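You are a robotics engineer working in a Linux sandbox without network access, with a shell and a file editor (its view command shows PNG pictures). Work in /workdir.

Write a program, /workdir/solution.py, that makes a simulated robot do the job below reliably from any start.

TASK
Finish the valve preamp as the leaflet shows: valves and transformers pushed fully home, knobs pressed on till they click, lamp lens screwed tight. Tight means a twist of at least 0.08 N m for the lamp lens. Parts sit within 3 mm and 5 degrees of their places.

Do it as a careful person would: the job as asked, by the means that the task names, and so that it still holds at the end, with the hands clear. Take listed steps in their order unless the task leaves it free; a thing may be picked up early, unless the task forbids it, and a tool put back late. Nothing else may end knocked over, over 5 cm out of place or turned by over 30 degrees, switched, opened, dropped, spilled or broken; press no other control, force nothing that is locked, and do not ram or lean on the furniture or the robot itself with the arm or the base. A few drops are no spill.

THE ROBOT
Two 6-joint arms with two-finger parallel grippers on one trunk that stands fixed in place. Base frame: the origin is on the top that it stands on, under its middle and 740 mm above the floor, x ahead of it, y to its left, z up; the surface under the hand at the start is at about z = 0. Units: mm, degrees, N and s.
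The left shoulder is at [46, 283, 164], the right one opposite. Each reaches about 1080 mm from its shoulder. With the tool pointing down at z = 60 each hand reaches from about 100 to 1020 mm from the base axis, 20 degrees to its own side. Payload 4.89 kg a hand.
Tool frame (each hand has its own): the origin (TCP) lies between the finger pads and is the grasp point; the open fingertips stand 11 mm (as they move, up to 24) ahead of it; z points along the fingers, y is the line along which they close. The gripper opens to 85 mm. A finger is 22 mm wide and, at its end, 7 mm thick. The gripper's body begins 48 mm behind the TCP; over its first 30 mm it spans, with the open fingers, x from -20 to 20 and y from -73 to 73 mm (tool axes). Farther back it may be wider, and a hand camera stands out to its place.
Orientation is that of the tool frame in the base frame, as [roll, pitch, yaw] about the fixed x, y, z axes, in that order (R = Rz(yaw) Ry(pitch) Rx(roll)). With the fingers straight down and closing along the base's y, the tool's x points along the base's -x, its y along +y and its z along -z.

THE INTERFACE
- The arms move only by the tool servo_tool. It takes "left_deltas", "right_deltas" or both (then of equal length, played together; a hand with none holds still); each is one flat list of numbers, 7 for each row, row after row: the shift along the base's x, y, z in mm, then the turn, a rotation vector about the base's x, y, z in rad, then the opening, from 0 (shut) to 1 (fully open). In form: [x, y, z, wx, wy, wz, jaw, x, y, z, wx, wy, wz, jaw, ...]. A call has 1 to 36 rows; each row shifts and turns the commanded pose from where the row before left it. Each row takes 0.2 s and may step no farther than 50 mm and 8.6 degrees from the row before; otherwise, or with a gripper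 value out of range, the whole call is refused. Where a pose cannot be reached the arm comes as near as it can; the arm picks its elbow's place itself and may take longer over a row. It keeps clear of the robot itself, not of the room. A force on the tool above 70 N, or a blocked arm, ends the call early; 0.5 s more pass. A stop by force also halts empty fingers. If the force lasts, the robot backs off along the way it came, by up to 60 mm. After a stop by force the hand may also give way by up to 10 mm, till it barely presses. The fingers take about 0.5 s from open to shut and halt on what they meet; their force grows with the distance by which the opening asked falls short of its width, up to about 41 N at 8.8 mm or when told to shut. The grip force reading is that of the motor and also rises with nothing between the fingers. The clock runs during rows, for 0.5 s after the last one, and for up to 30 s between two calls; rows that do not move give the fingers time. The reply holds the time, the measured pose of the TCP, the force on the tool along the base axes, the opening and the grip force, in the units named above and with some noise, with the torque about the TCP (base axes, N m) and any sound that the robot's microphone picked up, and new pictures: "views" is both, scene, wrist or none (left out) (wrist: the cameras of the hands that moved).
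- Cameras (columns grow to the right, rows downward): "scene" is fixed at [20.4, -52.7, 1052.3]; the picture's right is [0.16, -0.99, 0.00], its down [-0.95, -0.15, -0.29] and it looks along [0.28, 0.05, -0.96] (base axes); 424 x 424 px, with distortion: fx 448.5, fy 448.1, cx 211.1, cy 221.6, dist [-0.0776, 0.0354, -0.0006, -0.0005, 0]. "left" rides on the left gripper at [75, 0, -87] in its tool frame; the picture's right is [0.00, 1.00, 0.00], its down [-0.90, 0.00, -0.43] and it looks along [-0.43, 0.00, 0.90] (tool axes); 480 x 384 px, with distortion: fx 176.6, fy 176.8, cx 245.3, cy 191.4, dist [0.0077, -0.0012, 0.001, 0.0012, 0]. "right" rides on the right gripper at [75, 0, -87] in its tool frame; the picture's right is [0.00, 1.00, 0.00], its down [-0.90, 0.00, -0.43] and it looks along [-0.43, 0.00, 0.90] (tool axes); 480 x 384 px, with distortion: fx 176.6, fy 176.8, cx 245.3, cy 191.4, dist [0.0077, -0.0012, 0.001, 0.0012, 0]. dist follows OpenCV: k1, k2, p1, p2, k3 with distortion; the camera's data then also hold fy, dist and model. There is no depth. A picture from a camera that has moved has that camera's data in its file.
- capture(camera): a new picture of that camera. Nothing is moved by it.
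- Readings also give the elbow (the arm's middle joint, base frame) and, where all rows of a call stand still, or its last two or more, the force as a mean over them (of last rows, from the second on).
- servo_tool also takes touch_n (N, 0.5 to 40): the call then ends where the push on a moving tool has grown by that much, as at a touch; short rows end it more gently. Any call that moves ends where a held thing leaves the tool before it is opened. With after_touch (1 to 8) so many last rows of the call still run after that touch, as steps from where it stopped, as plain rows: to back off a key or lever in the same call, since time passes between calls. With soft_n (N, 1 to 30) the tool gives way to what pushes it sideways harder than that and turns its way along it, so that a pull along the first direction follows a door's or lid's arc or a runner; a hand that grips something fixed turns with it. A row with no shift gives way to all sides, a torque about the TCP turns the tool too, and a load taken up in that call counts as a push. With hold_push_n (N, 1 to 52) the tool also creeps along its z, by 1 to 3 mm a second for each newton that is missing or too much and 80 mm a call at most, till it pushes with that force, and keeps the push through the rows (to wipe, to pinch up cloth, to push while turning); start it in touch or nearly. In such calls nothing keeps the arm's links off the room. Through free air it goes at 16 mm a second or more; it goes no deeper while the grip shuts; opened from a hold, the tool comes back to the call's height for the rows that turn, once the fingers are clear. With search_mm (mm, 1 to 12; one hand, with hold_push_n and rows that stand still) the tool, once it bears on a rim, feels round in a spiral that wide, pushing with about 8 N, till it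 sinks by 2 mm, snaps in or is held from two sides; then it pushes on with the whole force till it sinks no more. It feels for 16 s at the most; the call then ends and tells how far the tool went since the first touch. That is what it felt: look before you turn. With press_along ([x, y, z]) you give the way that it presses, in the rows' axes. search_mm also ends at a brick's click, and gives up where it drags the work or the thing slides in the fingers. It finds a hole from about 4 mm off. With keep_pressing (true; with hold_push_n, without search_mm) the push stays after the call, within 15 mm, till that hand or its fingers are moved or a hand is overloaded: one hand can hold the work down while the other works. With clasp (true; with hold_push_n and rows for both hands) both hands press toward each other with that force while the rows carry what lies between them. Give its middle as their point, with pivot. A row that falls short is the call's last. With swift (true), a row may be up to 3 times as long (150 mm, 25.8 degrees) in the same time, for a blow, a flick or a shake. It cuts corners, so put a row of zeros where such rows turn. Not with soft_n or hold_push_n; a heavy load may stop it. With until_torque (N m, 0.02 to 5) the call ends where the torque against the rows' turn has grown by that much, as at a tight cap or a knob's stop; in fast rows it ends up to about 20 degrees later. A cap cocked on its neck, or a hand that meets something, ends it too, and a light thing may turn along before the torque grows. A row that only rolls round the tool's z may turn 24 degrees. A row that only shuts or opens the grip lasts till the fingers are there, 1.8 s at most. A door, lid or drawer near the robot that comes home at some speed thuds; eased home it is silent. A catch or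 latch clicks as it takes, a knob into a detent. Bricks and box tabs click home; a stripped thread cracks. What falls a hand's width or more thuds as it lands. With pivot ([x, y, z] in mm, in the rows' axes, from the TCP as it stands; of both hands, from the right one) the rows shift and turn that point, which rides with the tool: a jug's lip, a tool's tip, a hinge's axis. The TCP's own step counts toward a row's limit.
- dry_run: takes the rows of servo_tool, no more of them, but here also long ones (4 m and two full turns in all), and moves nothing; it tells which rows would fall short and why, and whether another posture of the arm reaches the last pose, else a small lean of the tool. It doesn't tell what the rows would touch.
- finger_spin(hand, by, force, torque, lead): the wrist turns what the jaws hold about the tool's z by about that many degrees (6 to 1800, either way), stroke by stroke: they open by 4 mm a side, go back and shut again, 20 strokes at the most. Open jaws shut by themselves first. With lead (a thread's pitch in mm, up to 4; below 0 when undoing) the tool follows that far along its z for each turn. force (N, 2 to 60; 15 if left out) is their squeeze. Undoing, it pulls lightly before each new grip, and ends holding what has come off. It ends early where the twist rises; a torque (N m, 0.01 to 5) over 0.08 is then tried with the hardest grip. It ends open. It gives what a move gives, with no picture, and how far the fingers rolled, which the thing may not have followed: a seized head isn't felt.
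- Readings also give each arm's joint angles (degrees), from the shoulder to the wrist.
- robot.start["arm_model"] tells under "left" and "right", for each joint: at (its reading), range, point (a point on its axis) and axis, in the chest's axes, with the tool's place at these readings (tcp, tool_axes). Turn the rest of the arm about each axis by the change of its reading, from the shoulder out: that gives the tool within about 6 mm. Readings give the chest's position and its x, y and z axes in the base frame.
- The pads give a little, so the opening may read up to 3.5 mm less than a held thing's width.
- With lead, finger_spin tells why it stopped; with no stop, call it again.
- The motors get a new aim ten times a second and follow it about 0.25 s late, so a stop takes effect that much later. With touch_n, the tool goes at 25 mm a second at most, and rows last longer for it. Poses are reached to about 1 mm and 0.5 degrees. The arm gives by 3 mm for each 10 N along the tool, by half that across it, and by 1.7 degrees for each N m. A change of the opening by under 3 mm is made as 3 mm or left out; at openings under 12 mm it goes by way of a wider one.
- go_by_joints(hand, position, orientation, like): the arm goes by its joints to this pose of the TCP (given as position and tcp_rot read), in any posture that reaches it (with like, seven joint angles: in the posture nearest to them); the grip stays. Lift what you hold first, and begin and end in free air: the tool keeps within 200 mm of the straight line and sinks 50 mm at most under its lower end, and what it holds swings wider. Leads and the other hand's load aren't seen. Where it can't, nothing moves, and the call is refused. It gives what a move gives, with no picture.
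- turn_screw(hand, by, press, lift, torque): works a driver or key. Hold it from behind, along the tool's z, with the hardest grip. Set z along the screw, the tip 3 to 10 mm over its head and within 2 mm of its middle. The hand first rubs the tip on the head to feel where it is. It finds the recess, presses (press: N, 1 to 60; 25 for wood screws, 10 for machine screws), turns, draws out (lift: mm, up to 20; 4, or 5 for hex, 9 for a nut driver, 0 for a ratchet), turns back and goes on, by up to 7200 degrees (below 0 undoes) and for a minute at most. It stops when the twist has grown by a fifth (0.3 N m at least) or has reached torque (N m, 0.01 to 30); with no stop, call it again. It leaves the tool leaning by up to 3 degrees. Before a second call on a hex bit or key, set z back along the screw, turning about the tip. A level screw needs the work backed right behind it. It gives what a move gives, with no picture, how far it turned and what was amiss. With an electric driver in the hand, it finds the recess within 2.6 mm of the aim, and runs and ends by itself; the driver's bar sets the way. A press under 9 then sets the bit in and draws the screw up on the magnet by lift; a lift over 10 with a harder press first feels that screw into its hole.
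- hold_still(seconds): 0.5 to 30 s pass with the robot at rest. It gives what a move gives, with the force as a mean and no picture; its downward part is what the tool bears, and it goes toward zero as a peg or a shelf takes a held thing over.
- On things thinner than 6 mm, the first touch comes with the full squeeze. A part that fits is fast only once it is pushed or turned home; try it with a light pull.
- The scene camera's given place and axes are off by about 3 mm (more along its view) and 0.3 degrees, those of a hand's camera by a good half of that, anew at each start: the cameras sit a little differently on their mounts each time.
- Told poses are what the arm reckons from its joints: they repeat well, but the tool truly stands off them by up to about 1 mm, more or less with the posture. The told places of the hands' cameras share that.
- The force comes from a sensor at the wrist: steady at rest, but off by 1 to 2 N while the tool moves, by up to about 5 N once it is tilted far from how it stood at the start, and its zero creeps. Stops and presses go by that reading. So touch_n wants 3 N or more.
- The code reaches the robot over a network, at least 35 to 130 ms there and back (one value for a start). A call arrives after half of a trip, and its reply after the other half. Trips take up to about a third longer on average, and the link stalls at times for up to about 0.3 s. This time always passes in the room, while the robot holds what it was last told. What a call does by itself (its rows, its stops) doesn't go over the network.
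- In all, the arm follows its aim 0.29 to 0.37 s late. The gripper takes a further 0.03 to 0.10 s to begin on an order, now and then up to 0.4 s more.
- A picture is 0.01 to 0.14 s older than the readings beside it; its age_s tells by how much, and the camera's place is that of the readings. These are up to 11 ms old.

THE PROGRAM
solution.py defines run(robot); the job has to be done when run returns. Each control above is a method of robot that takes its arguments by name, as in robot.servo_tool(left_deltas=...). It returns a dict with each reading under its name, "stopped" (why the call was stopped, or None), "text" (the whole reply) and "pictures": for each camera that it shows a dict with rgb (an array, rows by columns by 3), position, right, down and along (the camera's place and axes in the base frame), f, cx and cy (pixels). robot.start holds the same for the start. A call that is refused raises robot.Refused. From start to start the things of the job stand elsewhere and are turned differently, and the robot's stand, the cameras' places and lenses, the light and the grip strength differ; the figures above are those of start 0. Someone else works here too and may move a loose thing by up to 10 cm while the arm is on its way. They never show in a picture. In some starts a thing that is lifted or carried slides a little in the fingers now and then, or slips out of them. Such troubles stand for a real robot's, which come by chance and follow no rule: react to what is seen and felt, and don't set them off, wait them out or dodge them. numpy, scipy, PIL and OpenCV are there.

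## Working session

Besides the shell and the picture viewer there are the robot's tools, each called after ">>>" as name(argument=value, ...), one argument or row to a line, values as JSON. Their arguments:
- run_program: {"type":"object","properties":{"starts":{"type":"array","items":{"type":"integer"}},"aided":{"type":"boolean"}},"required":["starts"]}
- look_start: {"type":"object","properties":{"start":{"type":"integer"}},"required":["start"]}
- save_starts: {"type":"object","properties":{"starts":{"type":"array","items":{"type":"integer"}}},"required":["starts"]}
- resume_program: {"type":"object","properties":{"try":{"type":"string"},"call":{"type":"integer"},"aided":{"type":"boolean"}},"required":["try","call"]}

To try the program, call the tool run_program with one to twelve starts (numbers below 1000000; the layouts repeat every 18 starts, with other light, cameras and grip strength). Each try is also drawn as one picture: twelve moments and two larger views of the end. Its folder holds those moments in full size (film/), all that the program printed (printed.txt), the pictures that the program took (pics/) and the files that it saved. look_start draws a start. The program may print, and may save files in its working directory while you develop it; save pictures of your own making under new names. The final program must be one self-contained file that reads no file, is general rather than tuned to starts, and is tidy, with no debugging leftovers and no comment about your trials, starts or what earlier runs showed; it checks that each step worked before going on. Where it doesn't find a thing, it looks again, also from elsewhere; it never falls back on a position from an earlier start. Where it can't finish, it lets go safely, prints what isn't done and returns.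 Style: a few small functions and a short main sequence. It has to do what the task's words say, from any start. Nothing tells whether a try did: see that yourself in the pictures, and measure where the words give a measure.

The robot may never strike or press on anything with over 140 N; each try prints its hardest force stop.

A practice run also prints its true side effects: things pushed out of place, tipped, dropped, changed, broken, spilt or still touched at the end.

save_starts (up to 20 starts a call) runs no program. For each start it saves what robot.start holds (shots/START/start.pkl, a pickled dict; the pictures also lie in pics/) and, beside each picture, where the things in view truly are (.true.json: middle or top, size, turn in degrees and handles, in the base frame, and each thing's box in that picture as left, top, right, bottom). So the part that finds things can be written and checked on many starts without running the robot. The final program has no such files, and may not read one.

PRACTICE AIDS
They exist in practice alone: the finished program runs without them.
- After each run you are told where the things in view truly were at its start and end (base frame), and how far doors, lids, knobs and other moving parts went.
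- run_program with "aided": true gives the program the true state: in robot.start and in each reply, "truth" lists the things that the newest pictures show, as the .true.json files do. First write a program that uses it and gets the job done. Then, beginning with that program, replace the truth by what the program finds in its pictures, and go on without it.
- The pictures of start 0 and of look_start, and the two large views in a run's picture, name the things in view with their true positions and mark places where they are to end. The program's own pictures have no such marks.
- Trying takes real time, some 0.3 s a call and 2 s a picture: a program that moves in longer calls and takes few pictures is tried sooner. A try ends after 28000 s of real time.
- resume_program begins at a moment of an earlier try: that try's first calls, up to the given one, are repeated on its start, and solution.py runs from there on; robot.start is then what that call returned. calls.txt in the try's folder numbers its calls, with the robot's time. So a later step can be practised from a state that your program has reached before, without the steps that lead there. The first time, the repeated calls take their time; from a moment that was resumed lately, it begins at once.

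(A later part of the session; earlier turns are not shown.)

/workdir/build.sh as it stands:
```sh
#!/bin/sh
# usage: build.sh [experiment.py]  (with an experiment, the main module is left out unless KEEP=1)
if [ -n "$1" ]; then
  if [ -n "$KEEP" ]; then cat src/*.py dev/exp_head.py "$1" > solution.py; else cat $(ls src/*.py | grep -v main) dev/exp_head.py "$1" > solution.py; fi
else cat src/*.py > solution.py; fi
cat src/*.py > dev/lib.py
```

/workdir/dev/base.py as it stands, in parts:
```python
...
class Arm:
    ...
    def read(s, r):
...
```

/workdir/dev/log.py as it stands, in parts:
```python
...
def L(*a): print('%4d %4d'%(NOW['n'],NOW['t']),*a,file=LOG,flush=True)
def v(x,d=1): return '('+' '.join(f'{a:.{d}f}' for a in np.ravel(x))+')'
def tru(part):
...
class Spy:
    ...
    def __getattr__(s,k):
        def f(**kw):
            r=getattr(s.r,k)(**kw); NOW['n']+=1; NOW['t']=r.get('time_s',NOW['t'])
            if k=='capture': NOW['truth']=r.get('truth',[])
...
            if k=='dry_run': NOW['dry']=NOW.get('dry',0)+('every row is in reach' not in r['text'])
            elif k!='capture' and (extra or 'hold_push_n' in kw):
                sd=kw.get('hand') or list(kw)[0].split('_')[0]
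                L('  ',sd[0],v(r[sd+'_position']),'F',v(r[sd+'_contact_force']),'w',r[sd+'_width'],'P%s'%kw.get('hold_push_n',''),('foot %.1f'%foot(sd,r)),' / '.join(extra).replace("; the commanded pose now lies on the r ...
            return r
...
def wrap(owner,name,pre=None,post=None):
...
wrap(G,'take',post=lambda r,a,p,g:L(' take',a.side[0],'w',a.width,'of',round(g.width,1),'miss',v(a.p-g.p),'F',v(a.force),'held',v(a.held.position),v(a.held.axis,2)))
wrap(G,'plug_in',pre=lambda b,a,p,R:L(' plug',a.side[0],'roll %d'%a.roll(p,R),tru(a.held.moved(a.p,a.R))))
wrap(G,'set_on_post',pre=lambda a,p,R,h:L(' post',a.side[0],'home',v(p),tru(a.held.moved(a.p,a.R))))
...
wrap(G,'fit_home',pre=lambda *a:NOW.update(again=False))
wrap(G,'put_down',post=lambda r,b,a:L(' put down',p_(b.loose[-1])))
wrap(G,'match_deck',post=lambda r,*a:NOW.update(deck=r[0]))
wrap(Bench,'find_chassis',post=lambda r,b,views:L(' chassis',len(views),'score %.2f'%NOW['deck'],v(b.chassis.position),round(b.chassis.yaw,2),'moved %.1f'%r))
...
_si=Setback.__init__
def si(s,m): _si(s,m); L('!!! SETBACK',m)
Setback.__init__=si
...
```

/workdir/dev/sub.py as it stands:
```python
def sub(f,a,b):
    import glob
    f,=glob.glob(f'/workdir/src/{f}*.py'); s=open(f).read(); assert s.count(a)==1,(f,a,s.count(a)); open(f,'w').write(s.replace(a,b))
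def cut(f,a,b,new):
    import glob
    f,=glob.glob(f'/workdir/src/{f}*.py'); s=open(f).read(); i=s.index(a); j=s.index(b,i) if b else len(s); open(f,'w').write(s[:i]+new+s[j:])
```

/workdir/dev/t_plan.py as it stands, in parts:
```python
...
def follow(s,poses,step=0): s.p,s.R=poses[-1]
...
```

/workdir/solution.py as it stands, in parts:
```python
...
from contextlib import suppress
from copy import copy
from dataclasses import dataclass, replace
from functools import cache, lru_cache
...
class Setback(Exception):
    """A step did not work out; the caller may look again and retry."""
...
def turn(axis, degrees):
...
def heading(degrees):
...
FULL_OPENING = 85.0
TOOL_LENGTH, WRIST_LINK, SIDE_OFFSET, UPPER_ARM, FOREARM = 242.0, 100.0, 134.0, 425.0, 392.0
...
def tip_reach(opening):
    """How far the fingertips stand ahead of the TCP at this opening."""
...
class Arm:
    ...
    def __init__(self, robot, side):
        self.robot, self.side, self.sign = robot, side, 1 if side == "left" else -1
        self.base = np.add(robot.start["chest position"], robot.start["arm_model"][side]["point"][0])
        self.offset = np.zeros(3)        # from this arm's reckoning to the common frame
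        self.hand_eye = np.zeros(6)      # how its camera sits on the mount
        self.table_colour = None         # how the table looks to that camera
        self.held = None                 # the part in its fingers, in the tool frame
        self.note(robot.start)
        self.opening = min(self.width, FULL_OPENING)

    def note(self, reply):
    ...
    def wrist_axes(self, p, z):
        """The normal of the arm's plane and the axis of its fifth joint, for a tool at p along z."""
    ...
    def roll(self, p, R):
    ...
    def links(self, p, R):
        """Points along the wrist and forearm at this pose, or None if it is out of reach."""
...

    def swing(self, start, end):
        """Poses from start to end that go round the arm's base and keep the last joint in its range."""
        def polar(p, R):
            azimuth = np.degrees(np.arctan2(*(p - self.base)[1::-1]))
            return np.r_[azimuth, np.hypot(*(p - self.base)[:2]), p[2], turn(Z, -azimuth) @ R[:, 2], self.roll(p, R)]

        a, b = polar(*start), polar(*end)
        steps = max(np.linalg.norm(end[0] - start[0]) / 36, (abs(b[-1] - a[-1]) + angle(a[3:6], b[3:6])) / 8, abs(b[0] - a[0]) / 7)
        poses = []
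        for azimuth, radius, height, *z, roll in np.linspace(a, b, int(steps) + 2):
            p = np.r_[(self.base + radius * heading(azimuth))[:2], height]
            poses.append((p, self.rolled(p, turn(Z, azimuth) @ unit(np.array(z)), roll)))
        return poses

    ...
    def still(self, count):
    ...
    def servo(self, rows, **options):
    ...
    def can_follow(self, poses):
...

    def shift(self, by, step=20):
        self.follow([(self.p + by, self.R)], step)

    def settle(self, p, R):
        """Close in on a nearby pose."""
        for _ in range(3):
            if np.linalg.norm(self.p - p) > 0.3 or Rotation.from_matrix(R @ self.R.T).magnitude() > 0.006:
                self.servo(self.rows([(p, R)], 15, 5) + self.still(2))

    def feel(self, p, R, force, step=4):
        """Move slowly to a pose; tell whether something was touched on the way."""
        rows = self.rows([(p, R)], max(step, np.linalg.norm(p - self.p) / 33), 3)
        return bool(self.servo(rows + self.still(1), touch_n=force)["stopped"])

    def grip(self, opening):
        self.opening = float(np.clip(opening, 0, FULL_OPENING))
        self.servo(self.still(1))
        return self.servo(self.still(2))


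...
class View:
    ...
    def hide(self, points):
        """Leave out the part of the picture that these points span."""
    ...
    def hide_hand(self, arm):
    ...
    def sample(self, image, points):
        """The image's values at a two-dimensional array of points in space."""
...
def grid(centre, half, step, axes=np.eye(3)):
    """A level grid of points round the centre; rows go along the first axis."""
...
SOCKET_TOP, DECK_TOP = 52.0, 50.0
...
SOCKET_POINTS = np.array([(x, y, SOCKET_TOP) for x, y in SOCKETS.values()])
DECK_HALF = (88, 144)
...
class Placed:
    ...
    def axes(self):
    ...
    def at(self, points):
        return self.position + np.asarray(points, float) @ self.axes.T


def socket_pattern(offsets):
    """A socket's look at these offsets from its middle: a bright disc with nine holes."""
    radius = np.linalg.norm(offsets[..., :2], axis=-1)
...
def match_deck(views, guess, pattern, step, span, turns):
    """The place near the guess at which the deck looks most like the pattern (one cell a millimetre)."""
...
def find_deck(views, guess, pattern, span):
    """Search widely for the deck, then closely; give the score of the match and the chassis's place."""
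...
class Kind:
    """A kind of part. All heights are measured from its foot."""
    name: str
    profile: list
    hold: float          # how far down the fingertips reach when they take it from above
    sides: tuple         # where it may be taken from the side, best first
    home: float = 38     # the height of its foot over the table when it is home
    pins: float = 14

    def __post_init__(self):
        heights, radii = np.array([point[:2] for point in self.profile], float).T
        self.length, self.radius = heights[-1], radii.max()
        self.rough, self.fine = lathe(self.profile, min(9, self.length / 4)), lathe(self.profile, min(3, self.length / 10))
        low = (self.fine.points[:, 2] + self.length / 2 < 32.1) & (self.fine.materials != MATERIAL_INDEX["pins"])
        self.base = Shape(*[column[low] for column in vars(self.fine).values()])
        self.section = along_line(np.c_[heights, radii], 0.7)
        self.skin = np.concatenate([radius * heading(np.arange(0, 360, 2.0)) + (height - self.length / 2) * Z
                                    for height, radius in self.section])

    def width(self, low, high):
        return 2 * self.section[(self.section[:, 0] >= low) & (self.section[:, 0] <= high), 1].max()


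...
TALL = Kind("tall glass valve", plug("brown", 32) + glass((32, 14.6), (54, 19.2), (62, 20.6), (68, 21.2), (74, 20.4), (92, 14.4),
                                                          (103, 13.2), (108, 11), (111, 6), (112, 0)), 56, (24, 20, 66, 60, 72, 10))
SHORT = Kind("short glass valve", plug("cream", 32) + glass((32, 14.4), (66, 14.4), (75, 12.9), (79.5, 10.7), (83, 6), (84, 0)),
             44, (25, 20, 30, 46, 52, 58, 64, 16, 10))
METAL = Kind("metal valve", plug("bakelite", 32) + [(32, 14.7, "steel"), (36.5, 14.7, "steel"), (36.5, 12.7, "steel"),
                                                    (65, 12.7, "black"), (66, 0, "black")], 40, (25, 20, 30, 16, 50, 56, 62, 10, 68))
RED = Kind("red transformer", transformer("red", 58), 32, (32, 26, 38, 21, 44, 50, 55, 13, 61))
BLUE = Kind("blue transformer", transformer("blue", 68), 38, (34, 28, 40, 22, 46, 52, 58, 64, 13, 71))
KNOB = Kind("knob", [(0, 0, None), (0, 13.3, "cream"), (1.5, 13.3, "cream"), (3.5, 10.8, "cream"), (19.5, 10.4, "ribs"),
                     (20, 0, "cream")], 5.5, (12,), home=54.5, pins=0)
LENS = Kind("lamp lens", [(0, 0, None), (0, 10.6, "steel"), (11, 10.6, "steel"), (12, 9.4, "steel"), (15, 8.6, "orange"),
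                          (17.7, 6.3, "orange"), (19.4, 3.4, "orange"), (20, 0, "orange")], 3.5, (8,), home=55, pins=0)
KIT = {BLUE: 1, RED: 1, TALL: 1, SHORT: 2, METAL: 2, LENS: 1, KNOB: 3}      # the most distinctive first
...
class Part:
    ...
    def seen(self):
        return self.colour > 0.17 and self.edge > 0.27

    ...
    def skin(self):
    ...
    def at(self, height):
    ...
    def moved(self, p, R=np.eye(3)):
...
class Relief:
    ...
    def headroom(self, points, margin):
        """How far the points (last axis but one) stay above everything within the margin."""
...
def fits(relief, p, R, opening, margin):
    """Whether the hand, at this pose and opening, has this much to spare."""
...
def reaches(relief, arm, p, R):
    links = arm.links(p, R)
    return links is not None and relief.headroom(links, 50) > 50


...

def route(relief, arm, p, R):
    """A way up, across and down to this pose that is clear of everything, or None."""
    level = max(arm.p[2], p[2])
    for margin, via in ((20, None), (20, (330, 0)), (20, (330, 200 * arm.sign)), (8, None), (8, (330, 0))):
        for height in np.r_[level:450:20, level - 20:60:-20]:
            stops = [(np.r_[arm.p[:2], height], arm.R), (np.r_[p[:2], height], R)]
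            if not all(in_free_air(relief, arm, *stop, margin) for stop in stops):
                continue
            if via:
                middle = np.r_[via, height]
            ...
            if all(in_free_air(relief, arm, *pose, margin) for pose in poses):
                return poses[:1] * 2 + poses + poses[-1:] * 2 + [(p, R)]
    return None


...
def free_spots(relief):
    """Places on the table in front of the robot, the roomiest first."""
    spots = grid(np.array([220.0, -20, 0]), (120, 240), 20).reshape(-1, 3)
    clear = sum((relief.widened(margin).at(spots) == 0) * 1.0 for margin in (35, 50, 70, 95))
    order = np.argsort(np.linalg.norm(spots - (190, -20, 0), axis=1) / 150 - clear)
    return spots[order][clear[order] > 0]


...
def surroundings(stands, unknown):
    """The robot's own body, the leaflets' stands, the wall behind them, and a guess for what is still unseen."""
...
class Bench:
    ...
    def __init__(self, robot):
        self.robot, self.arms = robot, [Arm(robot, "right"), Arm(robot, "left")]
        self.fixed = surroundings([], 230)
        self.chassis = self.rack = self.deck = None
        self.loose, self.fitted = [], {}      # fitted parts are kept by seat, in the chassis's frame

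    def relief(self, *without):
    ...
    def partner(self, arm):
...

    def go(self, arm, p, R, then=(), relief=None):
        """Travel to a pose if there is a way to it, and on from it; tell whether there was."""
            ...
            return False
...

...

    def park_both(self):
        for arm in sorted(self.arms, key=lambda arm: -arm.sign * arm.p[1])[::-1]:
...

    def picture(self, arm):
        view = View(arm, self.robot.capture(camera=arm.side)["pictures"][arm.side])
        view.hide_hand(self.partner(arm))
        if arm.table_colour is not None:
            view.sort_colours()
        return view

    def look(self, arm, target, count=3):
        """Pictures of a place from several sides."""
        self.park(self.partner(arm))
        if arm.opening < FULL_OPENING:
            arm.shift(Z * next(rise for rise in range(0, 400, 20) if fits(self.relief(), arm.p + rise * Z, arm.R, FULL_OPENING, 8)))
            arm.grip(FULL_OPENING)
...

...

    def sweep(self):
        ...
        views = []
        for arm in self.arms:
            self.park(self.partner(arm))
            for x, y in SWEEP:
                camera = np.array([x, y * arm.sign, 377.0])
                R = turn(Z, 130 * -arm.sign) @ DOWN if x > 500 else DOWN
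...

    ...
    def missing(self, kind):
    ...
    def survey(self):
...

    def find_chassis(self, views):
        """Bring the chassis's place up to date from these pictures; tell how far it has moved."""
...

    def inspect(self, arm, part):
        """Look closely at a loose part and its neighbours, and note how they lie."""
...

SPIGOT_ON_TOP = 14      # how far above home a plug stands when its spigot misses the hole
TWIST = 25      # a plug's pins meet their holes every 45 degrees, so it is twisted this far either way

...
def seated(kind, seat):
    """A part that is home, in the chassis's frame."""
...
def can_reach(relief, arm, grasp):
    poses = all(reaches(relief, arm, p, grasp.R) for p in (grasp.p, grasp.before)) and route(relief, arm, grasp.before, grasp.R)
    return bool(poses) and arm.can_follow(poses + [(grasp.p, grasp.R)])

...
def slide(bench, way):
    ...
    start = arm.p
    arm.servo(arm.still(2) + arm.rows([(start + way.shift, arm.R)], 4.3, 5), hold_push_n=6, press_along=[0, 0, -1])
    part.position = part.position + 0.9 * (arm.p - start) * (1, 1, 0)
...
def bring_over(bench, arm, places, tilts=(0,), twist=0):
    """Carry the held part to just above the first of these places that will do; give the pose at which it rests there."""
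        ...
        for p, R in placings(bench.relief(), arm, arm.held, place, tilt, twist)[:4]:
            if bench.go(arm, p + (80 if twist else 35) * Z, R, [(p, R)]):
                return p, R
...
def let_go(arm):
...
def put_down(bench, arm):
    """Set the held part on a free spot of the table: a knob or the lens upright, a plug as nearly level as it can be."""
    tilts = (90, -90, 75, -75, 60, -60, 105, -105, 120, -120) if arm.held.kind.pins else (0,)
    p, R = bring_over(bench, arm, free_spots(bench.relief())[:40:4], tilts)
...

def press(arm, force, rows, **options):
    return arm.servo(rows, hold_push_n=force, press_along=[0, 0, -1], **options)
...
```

```bash
cd /workdir/dev; python - <<'E'
from sub import *
sub('00',"from copy import copy\n","")
# arm
sub('10',"""        self.note(robot.start)
""","""        self.shunned = None              # points along the other arm's upper arm when that is at rest
        rest = np.r_[(self.base + 400 * heading(45.0 if side == "left" else -8.0))[:2], 300]
        self.rest = rest, self.rolled(rest, -Z, 0)      # farther out, the right shoulder would swing low over the bench
        self.note(robot.start)
""")
sub('10',"""    def swing(self""","""    def upper_arm(self, p, R):
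        return np.linspace(self.base, self.links(p, R)[-1], 12) - self.sign * SIDE_OFFSET * self.wrist_axes(p, R[:, 2])[0]

    def swing(self""")
cut('10',"    def shift(self, by","    def settle",'''    def shift(self, by, step=20):
        self.follow([(self.p + by, self.R)], step)

    def back_off(self, by):
        """Rise after a push, which leaves the arm's aim somewhat below the tool."""
        self.servo(self.rows([(self.p + by * Z, self.R)], 15, 5) + self.still(1))

''')
cut('10',"    def feel(self","    def grip",'''    def feel(self, p, R, force, step=4, via=()):
        """Move slowly to a pose; tell whether something was touched on the way."""
        rows = self.rows([(q, R) for q in (*via, p)], max(step, np.linalg.norm(p - self.p) / 33), 3)
        return bool(self.servo(rows + self.still(1), touch_n=force)["stopped"])

    def press(self, force, rows, **options):
        return self.servo(rows, hold_push_n=force, press_along=[0, 0, -1], **options)

''')
# shapes
cut('40',"        low = (self.fine","        self.section","")
sub('40',"    hold: float ","    faintest: float      # the lowest score at which it counts as seen\n    hold: float ")
sub('40',"(112, 0)), 56, (24, 20, 66, 60, 72, 10))","(112, 0)), 0.17, 56,\n            (24, 20, 66, 60, 72, 10))")
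sub('40',"             44, (25,","             0.19, 44, (25,")
sub('40','''(66, 0, "black")], 40, (25, 20, 30, 16, 50, 56, 62, 10, 68))''','''(66, 0, "black")], 0.24, 40,\n             (25, 20, 30, 16, 50, 56, 62, 10, 68))''')
sub('40','58), 32, (32','58), 0.27, 32, (32'); sub('40','68), 38, (34','68), 0.3, 38, (34')
sub('40','"cream")], 5.5,','"cream")], 0.21, 5.5,'); sub('40','"orange")], 3.5,','"orange")], 0.25, 3.5,')
sub('40',"return self.colour > 0.17 and self.edge > 0.27","return self.colour > 0.17 and self.edge > 0.27 and self.score > self.kind.faintest")
# plans
sub('60',"""    return links is not None and relief.headroom(links, 50) > 50
""","""    return links is not None and relief.headroom(links, 50) > 50 \\
        and np.linalg.norm(np.r_[links, [p - 120 * R[:, 2]]][:, None] - arm.shunned, axis=-1).min() > 125
""")
sub('60','''def route(relief, arm, p, R):
    """A way up, across and down to this pose that is clear of everything, or None."""''','''def routes(relief, arm, p, R):
    """Ways up, across and down to this pose that are clear of everything."""''')
sub('60',"""                return poses[:1] * 2 + poses + poses[-1:] * 2 + [(p, R)]
    return None
""","""                yield poses[:1] * 2 + poses + poses[-1:] * 2 + [(p, R)]
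                break
""")
sub('75',"""    poses = all(reaches(relief, arm, p, grasp.R) for p in (grasp.p, grasp.before)) and route(relief, arm, grasp.before, grasp.R)
    return bool(poses) and arm.can_follow(poses + [(grasp.p, grasp.R)])""","""    return all(reaches(relief, arm, p, grasp.R) for p in (grasp.p, grasp.before)) and any(
        arm.can_follow(poses + [(grasp.p, grasp.R)]) for poses in itertools.islice(routes(relief, arm, grasp.before, grasp.R), 1))""")
sub('75','SPIGOT_ON_TOP = 14      # how far above home a plug stands when its spigot misses the hole\n','')
sub('60',"spots = grid(np.array([220.0, -20, 0]), (120, 240), 20)","spots = grid(np.array([220.0, -20, 0]), (120, 220), 20)")
sub('60',"""    order = np.argsort(np.linalg.norm(spots - (190, -20, 0), axis=1) / 150 - clear)""","""    order = np.argsort(np.linalg.norm(spots - (190, -20, 0), axis=1) / 80 - clear)""")
# world
sub('70',"""        self.fixed = surroundings([], 230)
""","""        for arm in self.arms:
            arm.shunned = self.partner(arm).upper_arm(*self.partner(arm).rest)
        self.fixed = surroundings([], 230)
""")
cut('70',"    def go(self","    def park_both",'''    def go(self, arm, p, R, then=()):
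        """Travel to a pose if there is a way to it, and on from it; tell whether there was."""
        for poses in routes(self.relief(), arm, p, R):
            if arm.can_follow(poses + list(then)):
                arm.follow(poses)
                return True
        return False

    def park(self, arm):
        if np.linalg.norm(arm.p - arm.rest[0]) > 10 and not self.go(arm, *arm.rest):
            raise Setback(f"the {arm.side} arm has no way to its rest")

''')
sub('70',"""        if arm.opening < FULL_OPENING:
            arm.shift(Z""","""        if arm.opening < FULL_OPENING and not arm.held:
            arm.shift(Z""")
sub('70',"""        view.hide_hand(self.partner(arm))
""","""        view.hide_hand(self.partner(arm))
        if arm.held:
            view.hide(arm.held.moved(arm.p, arm.R).skin[::50])
""")
cut('70',"    def find_chassis","    def inspect",'''    def chassis_in(self, views):
        """Where these pictures show the chassis, or None."""
        for view, part in itertools.product(views, self.fitted.values()):
            view.hide(self.chassis.at(part.skin[::50]))
        deck = grid(self.chassis.at(DECK_TOP * Z), DECK_HALF, 1, self.chassis.axes)
        shown = np.max([view.sample(view.clear, deck) for view in views], 0)
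        score, chassis = match_deck(views, self.chassis, self.deck * shown, 1, 6, np.arange(-2.05, 2.1, 0.1))
        if score < 0.4 and len(views) > 2:
            score, chassis = find_deck(views, self.chassis, self.deck, 130)
        return chassis if score > 0.35 else None

    def find_chassis(self, views):
        chassis = self.chassis_in(views) if views else None
        if chassis is None:
            raise Setback("the chassis was not found")
        if chassis.gap(self.chassis) > 1.5:
            self.chassis = chassis

    def check_chassis(self, arm):
        """Glance at the chassis, and look at it from all sides if it seems to have moved."""
        middle = self.chassis.at(DECK_TOP * Z)
        views = self.look(arm, middle, 1)
        chassis = views and self.chassis_in(views)
        if not chassis or chassis.gap(self.chassis) > 2.5:
            self.find_chassis(views + self.look(arm, middle, 3))

''')
sub('30',"""        return self.position + np.asarray(points, float) @ self.axes.T
""","""        return self.position + np.asarray(points, float) @ self.axes.T

    def gap(self, other):
        return np.abs(self.at(SOCKET_POINTS) - other.at(SOCKET_POINTS)).max()
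""")
# work
sub('80',"arm.servo(arm.still(2) + arm.rows([(start + way.shift, arm.R)], 4.3, 5), hold_push_n=6, press_along=[0, 0, -1])","arm.press(6, arm.still(2) + arm.rows([(start + way.shift, arm.R)], 4.3, 5))")
sub('80',"(80 if twist else 35) * Z","45 * Z")
sub('80',"tilts = (90, -90, 75, -75, 60, -60, 105, -105, 120, -120) if","tilts = (90, -90, 75, -75, 60, -60, 105, -105, 120, -120, 0) if")
cut('80','def press(arm',None,'''LATTICE = sorted((a * X + b * heading(60.0) for a in range(-5, 6) for b in range(-5, 6)), key=np.linalg.norm)[:61]


def find_hole(relief, arm, p, R):
    """Dip the held part onto its seat here and there until it sinks in; give the tool's height at a miss."""
    places = [p + arm.held.kind.play * step for step in LATTICE]
    places = places[:1] + [place for place in places[1:] if fits(relief, place + 10 * Z, R, arm.width, 1)]
    beside = min(places, key=lambda place: abs(np.linalg.norm(place - p) - 4))
    arm.settle(beside + 40 * Z, R)
    arm.feel(beside, R, 4, step=2)
    top = arm.p[2]
    for place in places:
        lifted, over = (np.r_[q[:2], top + 3] for q in (arm.p, place))
        arm.feel(over - 8 * Z, R, 4, step=1.6, via=(lifted, lifted, over, over))
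        top = max(top, arm.p[2])
        if arm.p[2] < top - 1.8:
            return top
    raise Setback(f"the {arm.held.kind.name} did not find its seat")


def twist_in(arm, p, R, top):
    """With its spigot in the socket, twist a plug to and fro until its pins drop in."""
    for by in (TWIST, -TWIST, TWIST + 8, -TWIST - 8):
        lever = np.r_[(p + R @ arm.held.at(0) - arm.p)[:2], 0]
        arm.press(6, arm.still(1) + arm.rows([(arm.p, turn(Z, by) @ R)], 1, 2), until_torque=0.15, pivot=lever.tolist())
        arm.press(8, arm.still(5))
        if arm.p[2] < top - 6:
            return
    raise Setback(f"the pins of the {arm.held.kind.name} did not go in")


def click_home(bench, arm, part):
    """Let go of a part that stands in its seat, and press on its top with the shut fingers until it clicks."""
    let_go(arm)
    p = part.at(part.kind.length) + tip_reach(0) * Z
    arm.back_off(p[2] + 25 - arm.p[2])
    arm.grip(0)
    for force in (32, 48):
        arm.settle(p + 15 * Z, arm.R)
        arm.feel(p - 2 * Z, arm.R, 4, step=2)
        clicked = "snap" in arm.press(force, arm.still(12))["text"]
        height = arm.p[2] - p[2]
        arm.back_off(40)
        if clicked:
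            return
    if abs(height) > 2:
        bench.loose.append(part)
        raise Setback(f"the {part.kind.name} did not click home")


def free_turn(relief, arm, p, R, opening):
    """How far the open hand can roll back and forth from this pose."""
    def clear(degrees):
        rolled = R @ turn(Z, degrees)
        return fits(relief, p, rolled, opening, 2) and reaches(relief, arm, p, rolled)
    return [max(itertools.takewhile(clear, range(0, 65 * sign, 5 * sign)), key=abs, default=0) for sign in (-1, 1)]


def screw_in(bench, arm, p, R):
    """Turn the lens down its thread, in strokes that keep the fingers clear of its neighbours, until it is tight."""
    back, forth = free_turn(bench.relief(), arm, p, R, arm.width + 11)
    start = turn(-Z, back) @ R
    find_hole(bench.relief(), arm, p + (R - start) @ arm.held.position, start)
    lens, arm.held = arm.held, None
    for _ in range(2000 // (forth - back)):
        reply = arm.note(arm.robot.finger_spin(hand=arm.side, by=forth - back, force=20, torque=0.13, lead=1.0))
        arm.opening = arm.width
        if "rose to the torque" in reply["text"]:
            return
        arm.follow([(arm.p + (arm.R - start) @ lens.position, start)])
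    raise Setback("the lens does not get tight")


def fit_home(bench, arm, seat):
    """Bring the held part over its seat and push or screw it home."""
    bench.check_chassis(arm)
    part = seated(arm.held.kind, seat).moved(bench.chassis.position, bench.chassis.axes)
    p, R = bring_over(bench, arm, [part.at(0)], twist=TWIST)
    if part.kind is LENS:
        screw_in(bench, arm, p, R)
    else:
        top = find_hole(bench.relief(), arm, p, R)
        if part.kind.pins:
            twist_in(arm, p, R, top)
        else:
            arm.press(8, arm.still(8))
        click_home(bench, arm, part)
    bench.fitted[seat] = seated(part.kind, seat)


def recover(bench):
    """Empty the hands safely, and look for whatever has been lost."""
    for arm in bench.arms:
        if arm.held:
            put_down(bench, arm)
    if any(bench.missing(kind) for kind in KIT):
        bench.survey()
''')
sub('40',"    pins: float = 14\n","    pins: float = 14\n    play: float = 2.2    # the spacing at which dips onto its seat are sure to find the hole\n")
sub('40',"home=54.5, pins=0)","home=54.5, pins=0, play=1.3)")
s=open('log.py').read()
i=s.index("wrap(G,'plug_in'"); j=s.index("wrap(G,'put_down'")
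s=s[:i]+"""def fh0(rel,a,p,R):
    BENCH[0].picture(a); NOW['dips']=[]; NOW['p']=p; L(' seat',a.side[0],'roll %d'%a.roll(p,R),'w',a.width,tru(a.held.moved(a.p,a.R)))
def fh1(r,rel,a,p,R): L(' hole at',v(a.p-p),'tool',v((a.p-p)@R),'dips',len(NOW['dips']),v(NOW['dips'][-9:])); NOW['dips']=None
wrap(G,'find_hole',pre=fh0,post=fh1)
"""+s[j:]
s=s.replace("            elif k!='capture' and","            elif NOW.get('dips') is not None and 'touch_n' in kw: NOW['dips'].append(r[list(kw)[0].split('_')[0]+'_position'][2]-NOW['p'][2])\n            elif k!='capture' and")
s=s.replace("L('!!! SETBACK',m)","L('!!! SETBACK',m,v(NOW['dips']) if NOW.get('dips') else ''); NOW['dips']=None")
i=s.index("wrap(Bench,'find_chassis'"); j=s.index("wrap(G,'fit_home',post")
s=s[:i]+"wrap(Bench,'chassis_in',post=lambda r,b,views:L(' chassis',len(views),'score %.2f'%NOW['deck'],r and (v(r.position-b.chassis.position),'gap %.1f'%r.gap(b.chassis))))\n"+s[j:]
open('log.py','w').write(s)
E
cat > e7.py <<'E'
LEAFLET=[(KNOB,'second shaft'),(LENS,'POWER'),(RED,'MIC IN'),(KNOB,'first shaft')]
_fh=find_hole
def find_hole(relief,arm,p,R):
    if len(BENCH[0].fitted)<3:
        NOW['dips']=[]; NOW['p']=p
        arm.settle(p+4*X+40*Z,R); arm.feel(p+4*X,R,4,step=2); top=arm.p[2]
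        for ax in (X,Y):
            out=[]
            for d in np.arange(-3,3.1,.5):
                lifted,over=(np.r_[q[:2],top+3] for q in (arm.p,p+d*ax))
                arm.feel(over-8*Z,R,4,step=1.6,via=(lifted,lifted,over,over)); out.append(v((arm.p-p)[:2])+'%.1f'%(arm.p[2]-top))
            L('scan top',round(top-p[2],1),' '.join(out))
        arm.shift(40*Z)
    return _fh(relief,arm,p,R)
E
cd ..; cat dev/log.py dev/e7.py > /tmp/x.py; KEEP=1 ./build.sh /tmp/x.py; python -c "
import solution"; rm -f log.txt; cd dev;  OMP_NUM_THREADS=1 python t_plan.py 8 10 2>&1 | tail -5
```

```text
8 12s/1 lay75 | tal@630,-188 l room5 lean14 | sho@464,24 l room8 lean25 | met@285,-223 l room8 lean7 out[-12.   0.] | red@358,26 r room5 lean25 slide[-110.    0.] | red@259,26 r room5 lean25 slide[-22.   9.] | MIC IN room3 | lay60 | red@239,34 l room3 lean12 out[ -6. -10.] | L:first shaft | turn[-45, 45]
10 12s/1 lay75 | sho@284,-108 l room8 lean14 | met@292,-228 l room8 lean9 carry[185. 115.] | MIC IN room3 | lay75 | L:MIC IN | blu@369,24 r room8 lean25 slide[110.   2.] | blu@468,26 l room5 lean25 | L:first shaft | kno@270,12 r room8 lean0 carry[ 140. -160.] | turn[-45, 45]
```

```bash
cd /workdir; ls; wc -l src/*; cat dev/e7.py; cat dev/log.py
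```

```text
build.sh
data
dev
pics
runs
shots
solution.py
src
start0
truths.py
   45 src/00_head.py
  177 src/10_arm.py
  122 src/20_view.py
   92 src/30_chassis.py
  225 src/40_shapes.py
  162 src/50_bench.py
  223 src/60_plans.py
  201 src/70_world.py
   83 src/75_ways.py
  221 src/80_work.py
   35 src/90_main.py
 1586 total
LEAFLET=[(KNOB,'second shaft'),(LENS,'POWER'),(RED,'MIC IN'),(KNOB,'first shaft')]
_fh=find_hole
def find_hole(relief,arm,p,R):
    if len(BENCH[0].fitted)<3:
        NOW['dips']=[]; NOW['p']=p
        arm.settle(p+4*X+40*Z,R); arm.feel(p+4*X,R,4,step=2); top=arm.p[2]
        for ax in (X,Y):
            out=[]
            for d in np.arange(-3,3.1,.5):
                lifted,over=(np.r_[q[:2],top+3] for q in (arm.p,p+d*ax))
                arm.feel(over-8*Z,R,4,step=1.6,via=(lifted,lifted,over,over)); out.append(v((arm.p-p)[:2])+'%.1f'%(arm.p[2]-top))
            L('scan top',round(top-p[2],1),' '.join(out))
        arm.shift(40*Z)
    return _fh(relief,arm,p,R)
import time, gzip, traceback
LOG=open('log.txt','w'); T0=time.time(); NOW={'t':0,'n':0,'truth':[],'pics':[]}
def L(*a): print('%4d %4d'%(NOW['n'],NOW['t']),*a,file=LOG,flush=True)
def v(x,d=1): return '('+' '.join(f'{a:.{d}f}' for a in np.ravel(x))+')'
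def tru(part):
    c=[t for t in NOW['truth'] if t.get('centre') and t['name'].split()[-1] in ('valve','module','knob','lens')]
    if not c: return ''
    t=min(c,key=lambda t:np.linalg.norm(part.position-t['centre'])); return f"err{v(part.position-t['centre'])} tilt{t.get('tilt')}"
def foot(sd,r):
    a=BENCH[0].arms[sd=='left']
    return (r[sd+'_position']+a.offset+a.R@a.held.at(0))[2]-BENCH[0].chassis.position[2] if a.held else 0
class Spy:
    def __init__(s,r): s.r=r; s.start=r.start; s.Refused=r.Refused
    def __getattr__(s,k):
        def f(**kw):
            r=getattr(s.r,k)(**kw); NOW['n']+=1; NOW['t']=r.get('time_s',NOW['t'])
            if k=='capture': NOW['truth']=r.get('truth',[])
            extra=[l for l in r['text'].split('\n') if not l.startswith(('left','right','chest','time_s','stops so far','hardest press'))]
            if k=='dry_run': NOW['dry']=NOW.get('dry',0)+('every row is in reach' not in r['text'])
            elif NOW.get('dips') is not None and 'touch_n' in kw: NOW['dips'].append(r[list(kw)[0].split('_')[0]+'_position'][2]-NOW['p'][2])
            elif k!='capture' and (extra or 'hold_push_n' in kw):
                sd=kw.get('hand') or list(kw)[0].split('_')[0]
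                L('  ',sd[0],v(r[sd+'_position']),'F',v(r[sd+'_contact_force']),'w',r[sd+'_width'],'P%s'%kw.get('hold_push_n',''),('foot %.1f'%foot(sd,r)),' / '.join(extra).replace("; the commanded pose now lies on the row's line, as far along as the tool got",'').replace('the force on the tool changed by as much as was asked','touch').replace('; the commanded pose is now the measured one','')[:230])
            return r
        return f
def wrap(owner,name,pre=None,post=None):
    f=owner[name] if isinstance(owner,dict) else getattr(owner,name)
    def g(*a,**k):
        if pre: pre(*a,**k)
        r=f(*a,**k)
        if post: post(r,*a,**k)
        return r
    owner.__setitem__(name,g) if isinstance(owner,dict) else setattr(owner,name,g)
G=globals()
def state(b):
    P=lambda p:(p.kind.name,p.position,p.axes,p.colour,p.edge)
    return dict(chassis=(b.chassis.position,b.chassis.yaw),rack=(b.rack.position,b.rack.yaw),fixed=b.fixed.heights.astype(np.float16),deck=b.deck,
        loose=[P(p) for p in b.loose],fitted={},arms={a.side:(a.hand_eye,a.offset,a.table_colour) for a in b.arms})
def p_(p): return f"{p.kind.name[:5]}{v(p.position,0)} ax{v(p.axis,2)} c{p.colour:.2f} e{p.edge:.2f}"
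def stock(r,b,views):
    L('stock chassis',v(b.chassis.position),round(b.chassis.yaw,2),'rack',v(b.rack.position),'off',v(b.arms[1].offset),len(b.loose),'; '.join(p.kind.name[:3]+v(p.position,0) for p in b.loose))
    pickle.dump(state(b),gzip.open('state.pkl.gz','wb'))
wrap(Bench,'take_stock',post=stock)
wrap(Bench,'inspect',post=lambda r,b,a,p:L('inspect',a.side[0],p_(b.loose[-1]),'moved',v(b.loose[-1].position-p.position),tru(b.loose[-1])))
_vi=View.__init__
def vi(s,arm,pic):
    _vi(s,arm,pic)
    if arm.table_colour is not None and SAVE:
        s.n=NOW['n']; o=BENCH[0].partner(arm)
        pickle.dump(dict(pic,rgb=cv2.imencode('.png',pic['rgb'])[1],p=arm.p-arm.offset,R=arm.R,width=arm.width,side=arm.side,other=(o.p,o.R,o.width),truth=NOW['truth'],
            held=[h and (h.kind.name,h.position,h.axes) for h in (arm.held,o.held)],fitted=len(BENCH[0].fitted)),open(f"v{NOW['n']:04d}.pkl",'wb'))
View.__init__=vi; BENCH=[]; SAVE=True
wrap(Bench,'__init__',post=lambda r,b,robot:BENCH.append(b))
def way_(b,w):
    g=w.grasp; L('WAY',w.arm.side[0],p_(w.part),f"room{g.room(b.relief(w.part))} lean{angle(g.R[:,2],-Z):.0f} at{(g.p-w.part.at(0))@w.part.axis:.0f} open{g.opening:.0f}",'fin '+w.finisher.side[0] if w.finisher else 'carry' if w.shift is None else 'slide'+v(w.shift,0))
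wrap(G,'close_in',pre=way_,post=lambda r,b,w:L(' last look',v(r),'c%.2f e%.2f'%NOW['fit'][2:],tru(w.part)))
wrap(G,'refine',post=lambda r,*a,**k:NOW.update(fit=r))
wrap(G,'take',post=lambda r,a,p,g:L(' take',a.side[0],'w',a.width,'of',round(g.width,1),'miss',v(a.p-g.p),'F',v(a.force),'held',v(a.held.position),v(a.held.axis,2)))
def fh0(rel,a,p,R):
    BENCH[0].picture(a); NOW['dips']=[]; NOW['p']=p; L(' seat',a.side[0],'roll %d'%a.roll(p,R),'w',a.width,tru(a.held.moved(a.p,a.R)))
def fh1(r,rel,a,p,R): L(' hole at',v(a.p-p),'tool',v((a.p-p)@R),'dips',len(NOW['dips']),v(NOW['dips'][-9:])); NOW['dips']=None
wrap(G,'find_hole',pre=fh0,post=fh1)
wrap(G,'put_down',post=lambda r,b,a:L(' put down',p_(b.loose[-1])))
wrap(G,'match_deck',post=lambda r,*a:NOW.update(deck=r[0]))
wrap(Bench,'chassis_in',post=lambda r,b,views:L(' chassis',len(views),'score %.2f'%NOW['deck'],r and (v(r.position-b.chassis.position),'gap %.1f'%r.gap(b.chassis))))
wrap(G,'fit_home',post=lambda r,b,a,s:L(' HOME',''))
wrap(G,'fetch',pre=lambda b,k,s:L('=====',k.name,s,'real %d'%(time.time()-T0),'dry',NOW.get('dry')))
wrap(G,'recover',pre=lambda b:L('RECOVER'))
_si=Setback.__init__
def si(s,m): _si(s,m); L('!!! SETBACK',m,v(NOW['dips']) if NOW.get('dips') else ''); NOW['dips']=None
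Setback.__init__=si
_run=run
def run(robot):
    try: _run(Spy(robot))
    except Exception: L(traceback.format_exc()); raise
    L('end real %d'%(time.time()-T0))
```

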